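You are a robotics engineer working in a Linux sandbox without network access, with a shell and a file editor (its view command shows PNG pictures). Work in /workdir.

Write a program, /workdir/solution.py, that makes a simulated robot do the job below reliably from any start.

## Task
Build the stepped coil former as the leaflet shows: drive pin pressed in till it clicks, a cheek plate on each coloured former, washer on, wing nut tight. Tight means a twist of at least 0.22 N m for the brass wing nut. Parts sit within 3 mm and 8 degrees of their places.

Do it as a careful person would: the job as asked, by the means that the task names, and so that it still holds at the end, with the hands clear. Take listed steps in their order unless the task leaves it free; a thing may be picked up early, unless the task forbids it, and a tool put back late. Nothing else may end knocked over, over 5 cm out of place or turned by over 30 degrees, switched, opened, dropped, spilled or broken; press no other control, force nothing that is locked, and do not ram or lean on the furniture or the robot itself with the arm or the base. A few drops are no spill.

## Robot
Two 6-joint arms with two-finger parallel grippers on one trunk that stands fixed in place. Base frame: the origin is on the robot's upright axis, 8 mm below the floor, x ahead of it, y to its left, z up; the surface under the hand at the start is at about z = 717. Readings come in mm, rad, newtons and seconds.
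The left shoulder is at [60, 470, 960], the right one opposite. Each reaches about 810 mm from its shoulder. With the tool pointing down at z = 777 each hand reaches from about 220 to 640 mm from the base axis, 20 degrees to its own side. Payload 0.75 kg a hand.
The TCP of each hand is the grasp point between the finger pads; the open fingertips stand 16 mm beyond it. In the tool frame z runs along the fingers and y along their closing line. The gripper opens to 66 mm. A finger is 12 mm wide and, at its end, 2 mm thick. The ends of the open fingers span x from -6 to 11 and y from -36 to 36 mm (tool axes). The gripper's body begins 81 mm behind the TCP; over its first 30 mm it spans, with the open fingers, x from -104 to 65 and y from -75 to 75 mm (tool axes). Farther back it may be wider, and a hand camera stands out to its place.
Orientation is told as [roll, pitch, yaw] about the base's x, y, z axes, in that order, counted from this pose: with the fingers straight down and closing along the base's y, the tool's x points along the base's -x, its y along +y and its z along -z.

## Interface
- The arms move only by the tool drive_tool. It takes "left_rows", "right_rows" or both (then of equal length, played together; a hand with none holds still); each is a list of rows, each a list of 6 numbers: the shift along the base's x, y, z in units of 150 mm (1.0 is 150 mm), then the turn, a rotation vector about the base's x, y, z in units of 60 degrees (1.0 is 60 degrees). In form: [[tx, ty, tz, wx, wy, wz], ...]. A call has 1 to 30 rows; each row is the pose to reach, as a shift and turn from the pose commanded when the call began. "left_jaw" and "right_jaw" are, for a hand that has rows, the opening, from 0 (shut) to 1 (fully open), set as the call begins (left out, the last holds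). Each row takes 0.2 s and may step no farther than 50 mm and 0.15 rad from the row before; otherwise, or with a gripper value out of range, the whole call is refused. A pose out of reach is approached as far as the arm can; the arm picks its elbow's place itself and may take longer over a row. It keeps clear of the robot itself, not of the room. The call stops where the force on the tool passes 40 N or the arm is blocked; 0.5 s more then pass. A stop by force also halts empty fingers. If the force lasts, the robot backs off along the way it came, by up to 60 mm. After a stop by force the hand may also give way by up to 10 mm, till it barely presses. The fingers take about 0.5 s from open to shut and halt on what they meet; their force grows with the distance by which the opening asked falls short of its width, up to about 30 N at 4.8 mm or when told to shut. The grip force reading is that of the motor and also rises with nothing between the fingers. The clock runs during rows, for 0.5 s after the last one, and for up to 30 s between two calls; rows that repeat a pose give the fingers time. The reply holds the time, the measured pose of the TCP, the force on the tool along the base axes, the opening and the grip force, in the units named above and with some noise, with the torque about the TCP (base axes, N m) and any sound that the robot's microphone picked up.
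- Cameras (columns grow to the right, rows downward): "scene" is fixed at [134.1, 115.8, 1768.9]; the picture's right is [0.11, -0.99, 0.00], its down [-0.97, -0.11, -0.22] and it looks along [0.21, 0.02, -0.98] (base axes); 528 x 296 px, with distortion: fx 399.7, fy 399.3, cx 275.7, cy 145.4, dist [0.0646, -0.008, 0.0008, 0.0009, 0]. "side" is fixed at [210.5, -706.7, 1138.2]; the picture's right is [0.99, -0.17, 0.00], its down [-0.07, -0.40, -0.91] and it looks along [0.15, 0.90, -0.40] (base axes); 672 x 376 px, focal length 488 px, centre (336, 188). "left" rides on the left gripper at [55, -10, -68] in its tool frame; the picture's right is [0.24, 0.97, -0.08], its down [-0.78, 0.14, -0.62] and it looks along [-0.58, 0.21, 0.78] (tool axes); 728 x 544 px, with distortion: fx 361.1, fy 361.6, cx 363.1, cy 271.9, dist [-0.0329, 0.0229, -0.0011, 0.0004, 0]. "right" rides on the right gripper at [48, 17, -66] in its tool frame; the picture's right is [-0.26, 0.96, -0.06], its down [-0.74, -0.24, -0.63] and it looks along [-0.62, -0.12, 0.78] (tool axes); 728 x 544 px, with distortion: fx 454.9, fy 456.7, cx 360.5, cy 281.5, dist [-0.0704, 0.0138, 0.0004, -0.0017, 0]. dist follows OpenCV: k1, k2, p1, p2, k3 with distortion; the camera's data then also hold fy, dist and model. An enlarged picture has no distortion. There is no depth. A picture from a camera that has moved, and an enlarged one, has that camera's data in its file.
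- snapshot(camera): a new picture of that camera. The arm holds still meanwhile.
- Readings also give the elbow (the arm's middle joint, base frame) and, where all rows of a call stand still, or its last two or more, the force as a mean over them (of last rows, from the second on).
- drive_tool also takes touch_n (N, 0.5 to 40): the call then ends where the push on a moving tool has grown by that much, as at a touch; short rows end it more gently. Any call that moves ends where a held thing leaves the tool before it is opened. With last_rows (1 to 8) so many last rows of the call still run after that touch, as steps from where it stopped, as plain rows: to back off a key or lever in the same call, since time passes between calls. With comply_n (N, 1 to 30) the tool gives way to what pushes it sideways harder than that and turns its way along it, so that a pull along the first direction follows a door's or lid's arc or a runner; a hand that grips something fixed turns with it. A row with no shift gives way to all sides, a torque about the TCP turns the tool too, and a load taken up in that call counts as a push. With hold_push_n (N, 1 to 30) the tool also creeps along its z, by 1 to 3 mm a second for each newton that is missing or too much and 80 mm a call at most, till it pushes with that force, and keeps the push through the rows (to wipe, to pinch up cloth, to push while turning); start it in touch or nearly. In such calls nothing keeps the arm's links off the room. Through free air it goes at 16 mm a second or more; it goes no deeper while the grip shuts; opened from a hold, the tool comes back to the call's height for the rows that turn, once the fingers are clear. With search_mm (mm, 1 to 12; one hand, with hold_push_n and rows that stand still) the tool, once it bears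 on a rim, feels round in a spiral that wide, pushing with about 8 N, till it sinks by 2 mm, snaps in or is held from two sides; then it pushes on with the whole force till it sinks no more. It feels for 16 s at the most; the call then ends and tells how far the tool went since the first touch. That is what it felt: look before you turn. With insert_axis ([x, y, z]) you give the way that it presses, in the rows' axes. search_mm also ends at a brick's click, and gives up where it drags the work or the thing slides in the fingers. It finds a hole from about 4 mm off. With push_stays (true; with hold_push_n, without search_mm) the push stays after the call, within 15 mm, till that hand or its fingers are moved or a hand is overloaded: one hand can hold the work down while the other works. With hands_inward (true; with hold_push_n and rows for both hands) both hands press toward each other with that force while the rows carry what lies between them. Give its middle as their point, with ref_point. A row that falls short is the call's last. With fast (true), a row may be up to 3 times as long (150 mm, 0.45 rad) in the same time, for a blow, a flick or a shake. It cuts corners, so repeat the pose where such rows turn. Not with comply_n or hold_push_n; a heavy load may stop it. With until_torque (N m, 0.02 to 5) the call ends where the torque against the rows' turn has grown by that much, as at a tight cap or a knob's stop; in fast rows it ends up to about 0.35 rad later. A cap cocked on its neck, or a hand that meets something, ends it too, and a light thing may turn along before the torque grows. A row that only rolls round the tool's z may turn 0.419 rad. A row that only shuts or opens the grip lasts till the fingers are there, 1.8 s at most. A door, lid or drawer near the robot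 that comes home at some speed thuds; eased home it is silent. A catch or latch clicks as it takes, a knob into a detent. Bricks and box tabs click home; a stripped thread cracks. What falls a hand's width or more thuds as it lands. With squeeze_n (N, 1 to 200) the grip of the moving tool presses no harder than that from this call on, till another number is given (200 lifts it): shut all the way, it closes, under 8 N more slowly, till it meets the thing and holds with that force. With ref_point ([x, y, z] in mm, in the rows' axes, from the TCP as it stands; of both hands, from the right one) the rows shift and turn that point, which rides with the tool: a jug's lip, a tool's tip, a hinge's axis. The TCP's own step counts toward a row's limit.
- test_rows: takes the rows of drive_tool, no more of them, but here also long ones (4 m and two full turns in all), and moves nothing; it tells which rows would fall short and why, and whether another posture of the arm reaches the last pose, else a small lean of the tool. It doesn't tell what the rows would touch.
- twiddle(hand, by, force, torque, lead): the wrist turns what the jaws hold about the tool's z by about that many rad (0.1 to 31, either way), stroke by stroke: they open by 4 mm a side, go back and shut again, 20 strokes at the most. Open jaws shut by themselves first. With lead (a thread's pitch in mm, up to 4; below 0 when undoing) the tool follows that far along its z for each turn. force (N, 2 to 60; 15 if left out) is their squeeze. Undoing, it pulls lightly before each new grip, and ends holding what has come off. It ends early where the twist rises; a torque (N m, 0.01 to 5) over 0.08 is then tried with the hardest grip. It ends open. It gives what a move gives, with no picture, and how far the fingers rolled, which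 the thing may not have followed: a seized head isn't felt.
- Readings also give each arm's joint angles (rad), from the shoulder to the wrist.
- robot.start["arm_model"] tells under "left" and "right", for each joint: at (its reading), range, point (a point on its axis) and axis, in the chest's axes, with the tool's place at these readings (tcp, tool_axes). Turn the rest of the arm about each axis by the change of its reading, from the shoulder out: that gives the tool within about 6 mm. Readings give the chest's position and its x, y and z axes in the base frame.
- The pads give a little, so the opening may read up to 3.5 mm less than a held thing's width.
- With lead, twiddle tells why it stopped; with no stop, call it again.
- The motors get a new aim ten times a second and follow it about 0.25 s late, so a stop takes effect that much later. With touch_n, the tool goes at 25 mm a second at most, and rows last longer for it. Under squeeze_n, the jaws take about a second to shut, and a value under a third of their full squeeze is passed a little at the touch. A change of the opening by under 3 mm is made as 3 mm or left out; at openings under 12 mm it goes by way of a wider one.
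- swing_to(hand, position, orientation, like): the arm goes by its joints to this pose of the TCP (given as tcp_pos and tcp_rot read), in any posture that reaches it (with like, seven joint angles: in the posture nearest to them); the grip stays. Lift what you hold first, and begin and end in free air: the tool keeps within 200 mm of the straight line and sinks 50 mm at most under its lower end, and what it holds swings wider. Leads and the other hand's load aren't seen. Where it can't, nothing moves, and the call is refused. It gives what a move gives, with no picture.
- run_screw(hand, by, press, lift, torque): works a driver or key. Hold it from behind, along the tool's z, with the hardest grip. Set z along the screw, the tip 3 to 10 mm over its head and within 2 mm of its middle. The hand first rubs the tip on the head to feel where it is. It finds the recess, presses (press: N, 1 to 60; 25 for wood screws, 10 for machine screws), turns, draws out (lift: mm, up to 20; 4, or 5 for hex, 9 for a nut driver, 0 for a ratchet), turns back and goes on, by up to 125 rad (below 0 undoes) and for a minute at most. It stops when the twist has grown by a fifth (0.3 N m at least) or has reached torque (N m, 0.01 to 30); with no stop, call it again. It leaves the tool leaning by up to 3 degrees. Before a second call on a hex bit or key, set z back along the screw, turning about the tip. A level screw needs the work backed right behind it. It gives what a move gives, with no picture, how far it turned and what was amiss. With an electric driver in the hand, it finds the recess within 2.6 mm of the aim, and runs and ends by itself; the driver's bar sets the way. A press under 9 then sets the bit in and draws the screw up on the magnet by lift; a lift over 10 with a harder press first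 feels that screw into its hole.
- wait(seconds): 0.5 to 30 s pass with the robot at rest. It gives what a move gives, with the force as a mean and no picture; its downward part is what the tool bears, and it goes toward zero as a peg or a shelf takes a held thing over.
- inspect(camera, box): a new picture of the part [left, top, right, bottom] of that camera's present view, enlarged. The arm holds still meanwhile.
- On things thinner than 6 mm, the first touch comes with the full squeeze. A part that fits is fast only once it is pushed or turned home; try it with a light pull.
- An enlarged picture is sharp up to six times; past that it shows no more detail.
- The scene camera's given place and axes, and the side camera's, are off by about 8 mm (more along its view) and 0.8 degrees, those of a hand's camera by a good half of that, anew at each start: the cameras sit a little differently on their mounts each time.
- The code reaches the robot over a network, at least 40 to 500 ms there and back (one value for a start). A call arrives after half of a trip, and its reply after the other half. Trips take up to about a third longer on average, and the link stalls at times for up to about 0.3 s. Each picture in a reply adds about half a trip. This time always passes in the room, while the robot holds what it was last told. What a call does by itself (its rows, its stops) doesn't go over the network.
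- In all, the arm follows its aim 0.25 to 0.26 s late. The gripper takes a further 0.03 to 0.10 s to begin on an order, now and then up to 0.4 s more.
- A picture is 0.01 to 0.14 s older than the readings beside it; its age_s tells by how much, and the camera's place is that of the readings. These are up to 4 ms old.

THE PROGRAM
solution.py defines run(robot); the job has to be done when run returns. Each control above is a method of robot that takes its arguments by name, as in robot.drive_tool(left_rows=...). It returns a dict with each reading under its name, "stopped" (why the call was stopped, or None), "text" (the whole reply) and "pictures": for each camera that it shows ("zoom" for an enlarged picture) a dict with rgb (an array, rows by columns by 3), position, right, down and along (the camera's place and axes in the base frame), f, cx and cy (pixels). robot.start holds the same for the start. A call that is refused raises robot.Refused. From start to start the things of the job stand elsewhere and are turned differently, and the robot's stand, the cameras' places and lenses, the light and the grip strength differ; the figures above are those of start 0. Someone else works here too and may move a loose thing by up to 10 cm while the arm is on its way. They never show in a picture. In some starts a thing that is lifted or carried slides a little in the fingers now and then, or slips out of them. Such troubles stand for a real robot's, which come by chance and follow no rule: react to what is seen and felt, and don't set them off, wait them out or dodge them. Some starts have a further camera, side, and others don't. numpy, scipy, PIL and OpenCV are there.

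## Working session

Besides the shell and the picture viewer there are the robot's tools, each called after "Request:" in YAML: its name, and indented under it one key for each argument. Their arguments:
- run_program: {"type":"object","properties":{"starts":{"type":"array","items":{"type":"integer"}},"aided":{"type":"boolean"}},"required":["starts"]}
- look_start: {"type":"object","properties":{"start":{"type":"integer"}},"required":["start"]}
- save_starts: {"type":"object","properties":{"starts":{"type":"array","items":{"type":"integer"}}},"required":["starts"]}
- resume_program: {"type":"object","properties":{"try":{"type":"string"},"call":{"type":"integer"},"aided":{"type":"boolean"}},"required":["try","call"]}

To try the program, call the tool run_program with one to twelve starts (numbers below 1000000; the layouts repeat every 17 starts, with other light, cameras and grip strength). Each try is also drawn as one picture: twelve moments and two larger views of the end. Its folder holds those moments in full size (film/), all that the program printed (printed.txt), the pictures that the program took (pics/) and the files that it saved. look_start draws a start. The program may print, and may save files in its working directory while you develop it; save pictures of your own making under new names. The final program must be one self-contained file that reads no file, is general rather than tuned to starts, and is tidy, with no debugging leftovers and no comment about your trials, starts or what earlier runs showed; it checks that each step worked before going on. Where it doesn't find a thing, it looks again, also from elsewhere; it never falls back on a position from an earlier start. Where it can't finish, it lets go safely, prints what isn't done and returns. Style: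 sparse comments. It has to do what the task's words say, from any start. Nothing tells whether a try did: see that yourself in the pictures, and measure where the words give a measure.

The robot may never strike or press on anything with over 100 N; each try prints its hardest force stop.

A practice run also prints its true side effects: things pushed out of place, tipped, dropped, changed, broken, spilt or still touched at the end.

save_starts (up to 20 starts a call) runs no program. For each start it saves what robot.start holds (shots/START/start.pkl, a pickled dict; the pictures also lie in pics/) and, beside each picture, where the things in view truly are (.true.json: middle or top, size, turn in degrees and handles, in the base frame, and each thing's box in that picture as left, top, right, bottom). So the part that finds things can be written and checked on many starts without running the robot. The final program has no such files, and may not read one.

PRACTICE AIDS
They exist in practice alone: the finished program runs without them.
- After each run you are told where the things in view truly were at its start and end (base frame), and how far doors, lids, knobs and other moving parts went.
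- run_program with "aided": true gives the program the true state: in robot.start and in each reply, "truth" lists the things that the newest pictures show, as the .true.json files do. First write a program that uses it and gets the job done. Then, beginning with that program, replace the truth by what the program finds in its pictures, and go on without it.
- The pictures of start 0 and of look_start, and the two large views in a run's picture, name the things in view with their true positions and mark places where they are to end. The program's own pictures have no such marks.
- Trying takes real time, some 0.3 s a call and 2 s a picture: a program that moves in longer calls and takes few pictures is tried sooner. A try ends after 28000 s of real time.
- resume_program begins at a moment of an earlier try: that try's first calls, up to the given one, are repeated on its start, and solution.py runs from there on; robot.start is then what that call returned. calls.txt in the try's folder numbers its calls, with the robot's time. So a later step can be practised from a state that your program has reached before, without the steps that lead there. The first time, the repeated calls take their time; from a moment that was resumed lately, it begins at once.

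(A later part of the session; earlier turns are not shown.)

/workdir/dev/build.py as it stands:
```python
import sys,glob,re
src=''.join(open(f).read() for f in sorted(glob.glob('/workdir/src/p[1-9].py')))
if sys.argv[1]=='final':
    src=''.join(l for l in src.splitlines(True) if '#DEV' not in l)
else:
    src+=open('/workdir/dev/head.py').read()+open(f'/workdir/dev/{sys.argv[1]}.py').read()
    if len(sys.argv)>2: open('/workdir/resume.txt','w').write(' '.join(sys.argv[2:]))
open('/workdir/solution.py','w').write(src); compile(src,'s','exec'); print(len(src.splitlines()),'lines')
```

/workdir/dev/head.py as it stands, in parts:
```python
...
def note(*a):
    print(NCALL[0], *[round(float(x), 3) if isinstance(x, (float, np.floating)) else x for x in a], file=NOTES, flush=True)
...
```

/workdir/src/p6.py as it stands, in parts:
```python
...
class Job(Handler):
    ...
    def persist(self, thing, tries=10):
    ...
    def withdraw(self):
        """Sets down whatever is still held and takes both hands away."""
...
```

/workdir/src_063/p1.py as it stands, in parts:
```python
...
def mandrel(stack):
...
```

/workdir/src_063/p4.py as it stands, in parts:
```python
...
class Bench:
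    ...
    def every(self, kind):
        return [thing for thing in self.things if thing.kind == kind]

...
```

Request:
run_program:
  starts: [91]
  aided: true

```text
start 91: the program ran to its end; ended at 1547 s after 772 calls; force stops 0; side effects: none; picture: runs/064_start91/film.png
truly, at the start (base frame, mm): mandrel foot middle [357.0, 19.0, 771.0], turned -92.0 degrees; white former middle [299.0, -100.0, 724.0], turned 89.0 degrees; brown cheek plate middle [360.0, 350.0, 728.0], turned -1.0 degrees; blue former middle [382.0, -117.0, 724.0], turned -115.0 degrees; brown cheek plate middle [358.0, 256.0, 728.0], turned -1.0 degrees; green former middle [258.0, -235.0, 724.0], turned -119.0 degrees; brown cheek plate middle [357.0, 162.0, 728.0], turned -1.0 degrees; yellow former middle [267.0, -380.0, 721.0], turned -90.0 degrees; brown cheek plate middle [240.0, 349.0, 728.0], turned -14.0 degrees; red former middle [341.0, -245.0, 724.0], turned -161.0 degrees; brown cheek plate middle [240.0, 261.0, 728.0], turned 175.0 degrees; wide washer middle [236.0, 163.0, 727.0], turned -92.0 degrees; drive pin middle [235.0, -319.0, 764.0], turned 154.0 degrees; brass wing nut middle [352.0, -182.0, 729.0], turned -27.0 degrees; cheek board middle [298.0, 257.0, 718.0], turned -91.0 degrees; former board middle [302.0, -231.0, 725.0], turned -98.0 degrees
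truly, at the end (base frame, mm): mandrel foot middle [357.0, 19.0, 771.0], turned -93.0 degrees; white former middle [358.0, 19.0, 745.0], turned -93.0 degrees; brown cheek plate middle [358.0, 19.0, 800.0], turned -93.0 degrees; blue former middle [357.0, 19.0, 761.0], turned 88.0 degrees; brown cheek plate middle [357.0, 19.0, 769.0], turned -92.0 degrees; green former middle [357.0, 19.0, 776.0], turned 88.0 degrees; brown cheek plate middle [357.0, 19.0, 753.0], turned -92.0 degrees; yellow former middle [357.0, 19.0, 792.0], turned 87.0 degrees; brown cheek plate middle [357.0, 19.0, 815.0], turned 88.0 degrees; red former middle [357.0, 19.0, 808.0], turned 87.0 degrees; brown cheek plate middle [357.0, 19.0, 784.0], turned -92.0 degrees; wide washer middle [357.0, 19.0, 819.0], turned 12.0 degrees; drive pin middle [356.0, -1.0, 772.0], turned 43.0 degrees; brass wing nut middle [357.0, 19.0, 831.0], turned 157.0 degrees; cheek board middle [298.0, 257.0, 718.0], turned -91.0 degrees; former board middle [302.0, -231.0, 725.0], turned -98.0 degrees
DONE
```

```bash
cd /workdir && cp final_063.py solution.py; grep -E "TROUBLE|RAKE|raked|FOUND yellow|CHECKPOINT|TIGHT|plan yellow" runs/064_start91/notes.txt | cut -c1-110 | head -32
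```

```text
46 CHECKPOINT survey t 106.5 cpu 107.096
149 CHECKPOINT pin t 394.3 cpu 150.485
184 CHECKPOINT white t 469.9 cpu 152.816
216 CHECKPOINT cheek t 531.3 cpu 154.81
254 CHECKPOINT blue t 607.9 cpu 156.971
288 CHECKPOINT cheek t 673.1 cpu 158.777
321 CHECKPOINT green t 737.4 cpu 162.716
359 CHECKPOINT cheek t 803.7 cpu 165.18
361 plan yellow 2.498 right tilt 0.25 44.355 0 10
394 CHECKPOINT yellow t 874.8 cpu 167.998
428 CHECKPOINT cheek t 936.8 cpu 170.919
464 CHECKPOINT red t 999.0 cpu 177.116
502 CHECKPOINT cheek t 1056.6 cpu 180.132
535 CHECKPOINT washer t 1125.2 cpu 189.092
768 TIGHT [0.04 0.06 0.19 0.3  0.4 ]
769 CHECKPOINT nut t 1537.5 cpu 211.127
```

```bash
cd /workdir && cat > dev/e20.py <<'E'
def main(j):
    for a in j.arms: a.lead = np.zeros(6)
    try:
        t = j.every('yellow')[0]; t.known = False; j.mandrel.known = False
        j.persist(t, 3); note('DONE'); print('DONE')
    finally: j.withdraw()
E
python3 dev/build.py e20 064_start91 359
```

```text
2055 lines
```

Request:
resume_program:
  try: "063_start91"
  call: 450
  aided: true

```text
start 91: the program ran to its end; ended at 1192 s after 146 calls; force stops 0; side effects: none; picture: runs/065_start91/film.png
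truly, at the start (base frame, mm): mandrel foot middle [357.0, 19.0, 771.0], turned -92.0 degrees; white former middle [299.0, -100.0, 724.0], turned 89.0 degrees; brown cheek plate middle [360.0, 350.0, 728.0], turned -1.0 degrees; blue former middle [382.0, -117.0, 724.0], turned -115.0 degrees; brown cheek plate middle [358.0, 256.0, 728.0], turned -1.0 degrees; green former middle [258.0, -235.0, 724.0], turned -119.0 degrees; brown cheek plate middle [357.0, 162.0, 728.0], turned -1.0 degrees; yellow former middle [267.0, -380.0, 721.0], turned -90.0 degrees; brown cheek plate middle [240.0, 349.0, 728.0], turned -14.0 degrees; red former middle [341.0, -245.0, 724.0], turned -161.0 degrees; brown cheek plate middle [240.0, 261.0, 728.0], turned 175.0 degrees; wide washer middle [236.0, 163.0, 727.0], turned -92.0 degrees; drive pin middle [235.0, -319.0, 764.0], turned 154.0 degrees; brass wing nut middle [352.0, -182.0, 729.0], turned -27.0 degrees; cheek board middle [298.0, 257.0, 718.0], turned -91.0 degrees; former board middle [302.0, -231.0, 725.0], turned -98.0 degrees
truly, at the end (base frame, mm): mandrel foot middle [356.0, 18.0, 771.0], turned -94.0 degrees; white former middle [356.0, 18.0, 745.0], turned -94.0 degrees; brown cheek plate middle [360.0, 350.0, 728.0], turned -1.0 degrees; blue former middle [356.0, 18.0, 761.0], turned 86.0 degrees; brown cheek plate middle [356.0, 18.0, 768.0], turned -94.0 degrees; green former middle [356.0, 18.0, 776.0], turned 86.0 degrees; brown cheek plate middle [356.0, 18.0, 753.0], turned -94.0 degrees; yellow former middle [184.0, -429.0, 716.0], turned -101.0 degrees; brown cheek plate middle [240.0, 349.0, 728.0], turned -14.0 degrees; red former middle [341.0, -245.0, 724.0], turned -161.0 degrees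; brown cheek plate middle [356.0, 18.0, 784.0], turned -93.0 degrees; wide washer middle [236.0, 163.0, 727.0], turned -92.0 degrees; drive pin middle [355.0, -1.0, 772.0], turned 34.0 degrees; brass wing nut middle [352.0, -182.0, 729.0], turned -27.0 degrees; cheek board middle [298.0, 257.0, 718.0], turned -91.0 degrees; former board middle [302.0, -231.0, 725.0], turned -98.0 degrees
t(t, 3); note('DONE'); print('DONE')
    ~~~~~~~~~^^^^^^
  File "solution.py", line 1518, in persist
    return self.install(thing)
           ~~~~~~~~~~~~^^^^^^^
  File "solution.py", line 1548, in install
    self.fetch(thing)
    ~~~~~~~~~~^^^^^^^
  File "solution.py", line 1738, in fetch
    self.fetch(thing, 0)
    ~~~~~~~~~~^^^^^^^^^^
  File "solution.py", line 1740, in fetch
    self.rake_out(thing)
    ~~~~~~~~~~~~~^^^^^^^
  File "solution.py", line 1696, in rake_out
    raise Trouble(f'the {NAMES[thing.kind]} cannot be reached')
<run_path>.Trouble: the yellow former cannot be reached
```

```bash
cd /workdir && cp final_063.py solution.py; grep -v -E "settle|REFUSED|down|spot" runs/065_start91/notes.txt | cut -c1-130 | head -24; grep -c REFUSED runs/065_start91/notes.txt; grep REFUSED runs/065_start91/notes.txt | tail -1 | cut -c1-200
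```

```text
367 FOUND mandrel [349.1   17.6  738.84] 0.002 0.881
374 FOUND yellow [ 174.64 -428.55  722.76] 0.0 0.936
407 TROUBLE the yellow former cannot be reached
415 FOUND mandrel [349.19  17.52 739.  ] 0.002 0.886
423 FOUND yellow [ 174.48 -428.6   722.43] 0.008 0.928
456 TROUBLE the yellow former cannot be reached
463 FOUND mandrel [349.23  17.65 739.29] 0.004 0.902
470 FOUND yellow [ 174.35 -428.81  722.07] 0.0 0.925
503 TROUBLE the yellow former cannot be reached
505 Traceback (most recent call last):
  File "solution.py", line 2045, in run
    main(restore(robot, Job) if robot.start.get('clock', 1) > 0 else Job(robot))
    ~~~~^^^^^^^^^^^^^^^^^^^^^^^^^^^^^^^^^^^^^^^^^^^^^^^^^^^^^^^^^^^^^^^^^^^^^^^^
  File "solution.py", line 2054, in main
    j.persist(t, 3); note('DONE'); print('DONE')
    ~~~~~~~~~^^^^^^
  File "solution.py", line 1518, in persist
    return self.install(thing)
           ~~~~~~~~~~~~^^^^^^^
  File "solution.py", line 1548, in install
    self.fetch(thing)
    ~~~~~~~~~~^^^^^^^
  File "solution.py", line 1738, in fetch
    self.fetch(thing, 0)
99
503 REFUSED [ 186.95 -436.09  732.41] fall short: row 4, 5, 6 (row 4: the arm would meet the robot's body; short by 37.0 mm and 0.314 rad; no clear posture reaches the last pose from here)
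```

```bash
cd /workdir && cmp solution.py final_063.py && echo same; ls; wc -l solution.py final_063.py
```

```text
same
dev
final_052.py
final_060.py
final_063.py
pics
resume.txt
runs
shots
solution.py
src
src_031
src_036
src_038
src_044
src_050
src_060
src_063
start0
v
  1910 solution.py
  1910 final_063.py
  3820 total
```

```bash
cd /workdir && cp src_063/* src/ && sed -n 1,420p solution.py
```

```text
"""Builds the stepped coil former: drive pin, formers and cheek plates, washer, wing nut.

Lengths are in mm and poses are 4x4 matrices. Things are located by fitting their edges in the
hand cameras' pictures; the same fits calibrate the arms, whose readings are some degrees off.
"""
from collections import Counter, namedtuple
from contextlib import suppress
from copy import copy
from functools import lru_cache
from itertools import product

import cv2
import numpy as np
from numpy.linalg import inv, norm
from scipy.spatial.transform import Rotation

PI = np.pi
UP = np.array([0.0, 0.0, 1.0])
DOWNWARD = np.diag([-1.0, 1.0, -1.0, 1.0])
OPEN = 66.0
TIP = 16.1
PAD_X = 3.2
BODY_FRONT = 175.0

# Nominal length, width, corner radius and height; all things share one measured scale.
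SIZES = {
    'white': (88, 46, 19.3, 12), 'blue': (81, 41, 17.2, 12), 'green': (74, 36, 15.1, 12),
    'yellow': (67, 31, 13.0, 12), 'red': (60, 26, 10.9, 12), 'cheek': (100, 56, 16, 4),
    'washer': (30, 30, 15, 3), 'nut': (50, 21, 10, 12), 'pin': (6, 6, 3, 94),
    'block': (26, 26, 3, 22), 'mandrel': (130, 100, 12, 30), 'lying nut': (22, 50, 5, 7),
    'lying pin': (94, 6, 2, 3.5),
}
FORMERS = ('white', 'blue', 'green', 'yellow', 'red')
HUES = {'red': 0, 'yellow': 48, 'green': 130, 'blue': 220}
NAMES = {**{kind: kind + ' former' for kind in FORMERS}, 'cheek': 'cheek plate', 'washer': 'washer',
         'nut': 'wing nut', 'pin': 'drive pin', 'mandrel': 'mandrel'}
WING = ((8.9, 1.1), (16.1, 10.2), (22.2, 10.2), (24.7, 2.9), (20.4, -4.6), (11, -9.9))
PIN_X, PIN_TOP, POST_TOP = 20.0, 80.0, 95.7


# ---------------------------------------------------------------- poses

def unit(v):
    v = np.asarray(v, float)
    return v / (norm(v, axis=-1, keepdims=True) + 1e-12)


def shift(x=0.0, y=0.0, z=0.0):
    T = np.eye(4)
    T[:3, 3] = x, y, z
    return T


def turn(x=0.0, y=0.0, z=0.0):
    T = np.eye(4)
    T[:3, :3] = cv2.Rodrigues(np.array([x, y, z], float))[0]
    return T


def exp6(d):
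    return shift(*d[:3]) @ turn(*d[3:])


def log6(T):
    return np.r_[T[:3, 3], Rotation.from_matrix(T[:3, :3]).as_rotvec()]


def at(T):
    return T[:3, 3].copy()


def carry(T, points):
    return np.asarray(points, float) @ T[:3, :3].T + T[:3, 3]


def gap6(A, B):
    """Shift and turn from pose B to pose A, along the base axes."""
    return np.r_[at(A) - at(B), log6(A @ inv(B))[3:]]


def heading(T):
    return np.arctan2(T[1, 0], T[0, 0])


def lean(T):
    return np.arccos(min(abs(T[2, 2]), 1.0))


def level(T):
    return shift(*at(T)) @ turn(z=heading(T))


def wrap(angle, period=2 * PI):
    return (angle + period / 2) % period - period / 2


def apart(A, B):
    return norm(A[:2, 3] - B[:2, 3])


def facing_like(T, other):
    return T if abs(wrap(heading(T) - heading(other))) < PI / 2 else T @ turn(z=PI)


# ---------------------------------------------------------------- shapes

# A row of lines: point, tangent, wall, tube radius. A lower edge's wall is the outward normal of
# the side above it times its height. A row of solids: x, length, width, corner, bottom, top.
Shape = namedtuple('Shape', 'lines solids')


def edges(points, tangents, wall=(0, 0, 0), tube=0.0):
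    columns = (points, tangents, wall, [tube])
    return np.hstack([np.broadcast_to(c, (len(points), np.shape(c)[-1])) for c in columns])


def line(p, q, n, **more):
    p, q = np.array(p, float), np.array(q, float)
    return edges(p + np.outer((np.arange(n) + 0.5) / n, q - p), unit(q - p), **more)


def ring(r, z, x=0.0, n=24, wall=0.0):
    a = (np.arange(n) + 0.5) * 2 * PI / n
    out = np.c_[np.cos(a), np.sin(a), 0 * a]
    return edges(r * out + [x, 0, z], np.cross(UP, out), wall * out)


def rod(r, bottom, top, x=0.0, n=12):
    return np.vstack([line((x, 0, bottom), (x, 0, top), n, tube=t) for t in (r, -r)])


def outline(length, width, r, z, wall=0.0):
    corners = []
    for k, (sx, sy) in enumerate([(1, 1), (-1, 1), (-1, -1), (1, -1)]):
        a = (k + np.arange(5) / 4) * PI / 2
        x, y = sx * (length / 2 - r) + r * np.cos(a), sy * (width / 2 - r) + r * np.sin(a)
        corners += list(np.c_[x, y, 0 * a + z])
    return np.vstack([line(p, q, int(np.clip(norm(q - p) / 3.5, 2, 14)), wall=wall * np.cross(unit(q - p), UP))
                      for p, q in zip(corners, corners[1:] + corners[:1])])


def plate(kind, z=0.0):
    length, width, r, height = SIZES[kind]
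    if kind == 'washer':
        lines = [ring(r, z, n=48), ring(r, z - height, wall=height), ring(5.5, z, n=32)]
    else:
        lines = [outline(length, width, r, z), outline(length, width, r, z - height, height)[::2],
                 ring(5.3, z), ring(3.3, z, PIN_X, 16), ring(3.3, z, -PIN_X, 16)]
    return lines, [(0, length, width, r, z - height, z)]


def wing_nut():
    lines = [ring(9, 0, n=40), ring(5.3, 0, n=32), ring(10.55, -12, n=32, wall=24)]
    for sx, sy in product((1, -1), repeat=2):
        rim = np.array([(x * sx, 1.6 * sy, z) for x, z in WING])
        lines += [line(rim[0], rim[1], 8), line(rim[1], rim[2], 6)]
        lines += [line(p, q, 5, wall=(0, 10 * sy, 0)) for p, q in zip(rim[2:], rim[3:])]
    return lines, [(0, 18, 18, 9, -12, 0)]


# The nut's frame about the point between its wing tips, halfway between the two ways in which it lies.
ON_SIDE = turn(z=PI / 2) @ turn(1.93) @ shift(z=-2.9)


def lying_nut():
    lines = []
    for r, z, facing in ((9, 0, 10), (10.55, -12, -10)):
        face = np.vstack([ring(r, z, n=32)[18:30], ring(5.3, z, n=12)])
        face[:, 8] = facing
        lines += [ring(r, z, n=32)[2:14], face]
    for side in (1, -1):
        rim = np.array([(x * side, 1.6, z) for x, z in WING])
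        lines += [line(p, q, 7) for p, q in zip(rim, rim[1:])]
    points, tangents, walls = np.split(np.vstack(lines)[:, :9], 3, 1) @ ON_SIDE[:3, :3].T
    return [edges(points + at(ON_SIDE), tangents, walls)], []


def mandrel(stack):
    lines = [outline(100, 58, 16, 0), outline(100, 58, 16, -14, 14)[::2], outline(129, 99, 11.6, -15.5)[::2],
             ring(3.93, POST_TOP, n=32)]
    solids = [(0, 100, 58, 16, -14, 0), (0, 10, 10, 5, 0, POST_TOP)]
    z = 0
    for kind in stack[1:]:
        z += SIZES[kind][3]
        more = plate(kind, z)
        lines, solids = lines + more[0], solids + more[1]
    lines.append(rod(5, z + 3, POST_TOP - 2))
    if stack:
        solids.append((PIN_X, 6, 6, 3, 0, PIN_TOP))
    else:
        lines.append(ring(3.05, 0, x=PIN_X))
    return lines, solids


@lru_cache(maxsize=None)
def shape(kind, scale, stack=()):
    """The edges of a thing, about the middle of its top face (of the mandrel: of its foot's)."""
    if kind == 'mandrel':
        lines, solids = mandrel(stack)
    elif kind == 'nut':
        lines, solids = wing_nut()
    elif kind == 'lying nut':
        lines, solids = lying_nut()
    elif kind == 'block':
        lines, solids = [outline(26, 26, 3, 0), ring(3.2, 0)], [(0, 26, 26, 3, -22, 0)]
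    elif kind in ('pin', 'held pin'):
        tip = [ring(3, -93, n=56, wall=94)] if kind == 'held pin' else []
        lines, solids = [rod(3, -92, -2, n=30), ring(1.9, 0, n=20), *tip], [(0, 6, 6, 3, -94, 0)]
    elif kind == 'lying pin':
        sides = [line((-45, 0, 0), (45, 0, 0), 24, tube=r) for r in (3, -3)]
        lines, solids = sides + [line((x, -2, 0), (x, 2, 0), 6) for x in (47, -47)], []
    else:
        lines, solids = plate(kind)
    return Shape(np.vstack(lines) * np.r_[[scale] * 3, [1] * 6, scale], np.array(solids) * scale)


def finger_corners(opening, side, height):
    inner, outer = opening / 2 + 0.094 * height, opening / 2 + 1.68 + 0.435 * height
    back, front = -1.6 - 0.347 * height, 8.44 + 0.202 * height
    return np.array([(x, side * y, TIP - height) for x in (back, front) for y in (inner, outer)])


def fingers(opening):
    lines = []
    for side in (1, -1):
        tip, low, high = (finger_corners(opening, side, h) for h in (0, 22, 30))
        lines += [line(tip[0], tip[2], 8), line(tip[0], high[0], 16), line(tip[3], low[3], 16)]
    return Shape(np.vstack(lines), [])


def outside(points, length, width, r):
    """Distance of points from a rounded rectangle, negative within it."""
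    d = np.abs(points[..., :2]) - [length / 2 - r, width / 2 - r]
    return norm(np.maximum(d, 0), axis=-1) + np.minimum(d.max(-1), 0) - r


def hidden(points, eye, solids):
    out = np.zeros(len(points), bool)
    slope = (eye - points) / np.maximum(eye[2] - points[:, 2:], 1)
    for x, length, width, r, bottom, top in solids:
        under = points[:, 2] < top - 0.5
        rise = np.linspace(np.maximum(bottom - points[under, 2], 0.4), top - points[under, 2], 12)
        ray = points[under] + rise[..., None] * slope[under] - [x, 0, 0]
        out[under] |= outside(ray, length, width, r).min(0) < -0.45
    return out


# ---------------------------------------------------------------- pictures

Fit = namedtuple('Fit', 'pose quality shown info form', defaults=[None])
FREE = (30, 30, 30, 0.2, 0.2, 0.2)
FLAT = (3, 3, 3, 0.002, 0.002, 0.2)


class Picture:
    """An undistorted picture; cam is the best known pose of its camera."""

    def __init__(self, data):
        self.rgb = np.ascontiguousarray(data['rgb'], np.float32)
        self.light = cv2.GaussianBlur((self.rgb / 255) ** 2.2, (0, 0), 0.8)
        self.f, self.centre = data['f'], np.array([data['cx'], data['cy']]) - 0.5
        self.cam = shift(*data['position'])
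        self.cam[:3, :3] = Rotation.from_matrix(np.c_[data['right'], data['down'], data['along']]).as_matrix()
        self.clear = np.pad(np.ones(np.array(self.rgb.shape[:2]) - 6, np.uint8), 3)
        self.arm = self.q = None

    def pixels(self, points):
        """Where points, given in the camera's frame, are shown."""
        return self.f * points[..., :2] / np.maximum(points[..., 2:], 1.0) + self.centre

    def sample(self, uv, image=None):
        uv = np.clip(uv, -9999, 9999).astype(np.float32)
        return cv2.remap(self.light if image is None else image, uv, None, cv2.INTER_LINEAR,
                         borderMode=cv2.BORDER_REPLICATE)

    def shows(self, uv):
        k = np.clip(np.round(uv), 0, np.array(self.clear.shape[::-1]) - 1).astype(int)
        return self.clear[k[..., 1], k[..., 0]] > 0

    def cover(self, points):
        """Marks what the convex hull of these points, in the camera's frame, hides."""
        uv = self.pixels(points[points[:, 2] > 8])
        if len(uv) > 2:
            hull = cv2.convexHull(np.round(uv).astype(np.int32))
            cv2.fillConvexPoly(self.clear, hull, 0)
            cv2.polylines(self.clear, [hull], True, 0, int(self.f / 40))


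def project(pic, lines, T):
    """Points, pixels and picture normals of edges at the pose T in the camera's frame."""
    points, tangents = carry(T, lines[:, :3]), lines[:, 3:6] @ T[:3, :3].T
    points = points + lines[:, 9:] * unit(np.cross(tangents, points))
    uv = pic.pixels(points)
    along = unit(pic.pixels(points + 0.1 * tangents) - uv)
    return points, uv, np.c_[along[:, 1], -along[:, 0]]


def visible(pic, model, T):
    """The edges that the picture can show, and their share of those that face the camera."""
    points, uv, _ = project(pic, model.lines, T)
    eye, own, walls = at(inv(T)), carry(inv(T), points), model.lines[:, 6:9]
    facing = (np.sum(walls * unit(eye - own), 1) * pic.f > 5 * points[:, 2]) | ~walls.any(1)
    facing &= ~hidden(own, eye, model.solids)
    shown = facing & pic.shows(uv) & (points[:, 2] > 15)
    return model.lines[shown], shown.sum() / max(facing.sum(), 1)


def edge_peaks(pic, uv, normals, reach):
    """Offsets of the three strongest edges across each point, and how far each is trusted."""
    steps = np.arange(-reach - 2, reach + 2.1)
    along = np.c_[-normals[:, 1], normals[:, 0]][:, None]
    across = uv[:, None] + steps[None, :, None] * normals[:, None]
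    strips = [pic.sample(across + k * along) for k in (-3, -1.5, 0, 1.5, 3)]
    profile = np.mean(strips, 0)
    slope = norm(profile[:, 2:] - profile[:, :-2], axis=2) / 2
    slope -= 0.08 * norm(strips[4] + strips[3] - strips[1] - strips[0], axis=2)[:, 1:-1]
    a, b, c = slope[:, :-2], slope[:, 1:-1], slope[:, 2:]
    gain = 116 * (profile[:, 2:-2].mean(2) + 0.004) ** -0.55
    power = np.where((b >= a) & (b > c) & pic.shows(across[:, 2:-2]), b * gain, 0)
    offset = steps[2:-2] + np.clip(0.5 * (a - c) / np.minimum(a - 2 * b + c, -1e-9), -0.5, 0.5)
    best = np.argsort(-power, 1)[:, :3]
    offset, power = np.take_along_axis(offset, best, 1), np.take_along_axis(power, best, 1)
    return offset, np.clip((power - 1.5) / 3, 0, 1) * (0.3 + 0.7 * power / (np.abs(power[:, :1]) + 1e-6))


def fit(pics, model, guess, slack=FREE, reach=4.0):
    """Moves a shape onto the edges within reach; slack tells how far each of its axes may stray."""
    T, prior = guess.copy(), np.diag(np.array(slack, float) ** -2)
    for span in (reach, reach / 2, reach / 4, 0):
        targets, shown = [], 0
        for pic in pics:
            view = inv(pic.cam)
            lines, share = visible(pic, model, view @ T)
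            if len(lines) > 8:
                points, uv, normals = project(pic, lines, view @ T)
                pixels = int(np.clip(span * pic.f / points[:, 2].mean(), 3, 60))
                targets.append((pic, view, lines, uv, normals, pixels, *edge_peaks(pic, uv, normals, pixels)))
                shown = max(shown, share)
        if not targets:
            return Fit(T, 0.0, 0.0, prior)
        for narrow in (2, 3, 4, 6):
            info, pull, hits = np.zeros((6, 6)), np.zeros(6), []
            for pic, view, lines, uv0, normals, pixels, offset, trust in targets:
                C, sigma = view @ T, max(pixels / narrow, 0.7)
                points, uv, _ = project(pic, lines, C)
                miss = offset - np.sum((uv - uv0) * normals, 1)[:, None]
                weight = trust / (1 + (miss / sigma) ** 2) ** 2
                pick = np.arange(len(miss)), np.argmax(weight, 1)
                miss, weight = miss[pick], weight[pick]
                g = np.c_[normals, -np.sum(normals * points[:, :2], 1) / points[:, 2]] * pic.f / points[:, 2:]
                J = np.c_[g @ C[:3, :3], np.cross(points - at(C), g) @ C[:3, :3]]
                info += J.T @ (J * weight[:, None]) / sigma ** 2
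                pull += J.T @ (weight * miss) / sigma ** 2
                hits.append((np.abs(miss) < 1.2) & (weight > 0.01))
            T = T @ exp6(np.linalg.solve(info + prior, pull - prior @ log6(inv(guess) @ T)))
    return Fit(T, np.concatenate(hits).mean(), shown, info)


def edge_maps(pic, xs, ys, z):
    """The picture laid on a level plane, as edge strengths in 12 directions."""
    points = carry(inv(pic.cam), np.stack([*np.meshgrid(xs, ys), np.full((len(ys), len(xs)), z)], -1))
    uv = pic.pixels(points)
    blur = 0.35 * pic.f * (xs[1] - xs[0]) / max(pic.cam[2, 3] - z, 50)
    image = pic.sample(uv, cv2.GaussianBlur(pic.rgb, (0, 0), max(blur, 0.6)))
    valid = cv2.erode((pic.shows(uv) & (points[..., 2] > 20)).astype(np.uint8), np.ones((3, 3)))
    gx, gy = cv2.Sobel(image, -1, 1, 0) / 8, cv2.Sobel(image, -1, 0, 1) / 8
    xx, yy, xy = (gx * gx).sum(2), (gy * gy).sum(2), (gx * gy).sum(2)
    power, maps = valid * (xx + yy) / (xx + yy + 50), []
    for angle in np.arange(12) * PI / 6:
        match = 0.5 + 0.5 * ((xx - yy) * float(np.cos(angle)) + 2 * xy * float(np.sin(angle))) / (xx + yy + 1e-3)
        spread = cv2.dilate(power * np.square(match * match), np.ones((2, 2)))
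        maps.append(cv2.GaussianBlur(spread, (0, 0), 0.7))
    return maps


def scan(pic, models, middle, half, step=2.0, count=3, period=PI):
    """For each shape, the level poses about middle at which its top edges fit the picture best."""
    pad = int(max(norm(m.lines[:, :2], axis=1).max() for m in models) / step) + 3
    n = int(half / step)
    grid = np.arange(-n - pad, n + pad + 1) * step
    xs, ys, size = grid + middle[0], grid + middle[1], 2 * n + 1
    maps, results = {}, []
    for model in models:
        lines = model.lines
        upper = (np.abs(lines[:, 5]) < 0.9) & ~lines[:, 6:9].any(1)
        lines = lines[upper & ~hidden(lines[:, :3], 1e5 * UP, model.solids)][::2]
        heights = 3 * np.round(lines[:, 2] / 3)
        for z in set(heights) - set(maps):
            maps[z] = edge_maps(pic, xs, ys, middle[2] + z)
        turns = max(int(period * norm(lines[:, :2], axis=1).max() / (1.8 * step)), 1)
        best, best_yaw = np.zeros((2, size, size), np.float32)
        for yaw in np.arange(turns) * period / turns:
            cells = np.round(carry(turn(z=yaw), lines[:, :3])[:, :2] / step + 0.5).astype(int) + pad
            ways = np.round((np.arctan2(lines[:, 4], lines[:, 3]) + yaw) * 12 / PI + 6).astype(int) % 12
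            score = np.zeros((size, size), np.float32)
            for (x, y), way, z in zip(cells, ways, heights):
                score += maps[z][way][y:y + size, x:x + size]
            best_yaw[score > best] = yaw
            np.maximum(best, score, out=best)
        found = []
        for _ in range(count):
            y, x = np.unravel_index(np.argmax(best), best.shape)
            if best[y, x] > 0.25 * len(lines):
                found.append(shift(xs[x + pad], ys[y + pad], middle[2]) @ turn(z=best_yaw[y, x]))
            cv2.circle(best, (int(x), int(y)), int(14 / step), 0, -1)
        results.append(found)
    return results


def scan_upright(pics, radius, length, middle, half, count=6):
    """Poses about middle, the height of its top, at which the pictures agree on a standing rod."""
    grid = np.arange(-half, half + 0.1, 1.0)
    xs, ys = np.meshgrid(grid + middle[0], grid + middle[1])
    votes, voters = np.zeros((2, *xs.shape), np.float32)
    for pic in pics:
        view = inv(pic.cam)
        rows, columns = np.indices(pic.clear.shape)
        upright = unit(pic.f * view[:2, 2] - (np.dstack([columns, rows]) - pic.centre) * view[2, 2])
        across = np.float32(upright[..., ::-1] * [1, -1])
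        soft = cv2.GaussianBlur(pic.rgb, (0, 0), 0.9)
```

```bash
cd /workdir && ls shots | head -80; ls shots/0 shots/0/pics 2>/dev/null; ls runs | tail -20
```

```text
0
1
10
11
12
13
14
15
16
17
18
19
2
3
4
5
6
7
8
9
shots/0:
pics
start.pkl

shots/0/pics:
000_left.json
000_left.png
000_left.true.json
000_right.json
000_right.png
000_right.true.json
000_scene.json
000_scene.png
000_scene.true.json
000_side.json
000_side.png
000_side.true.json
061_start67
062_start77
062_start78
062_start79
062_start80
062_start81
062_start82
062_start83
063_start137
063_start84
063_start88
063_start89
063_start91
063_start93
063_start95
063_start96
063_start97
063_start99
064_start91
065_start91
```

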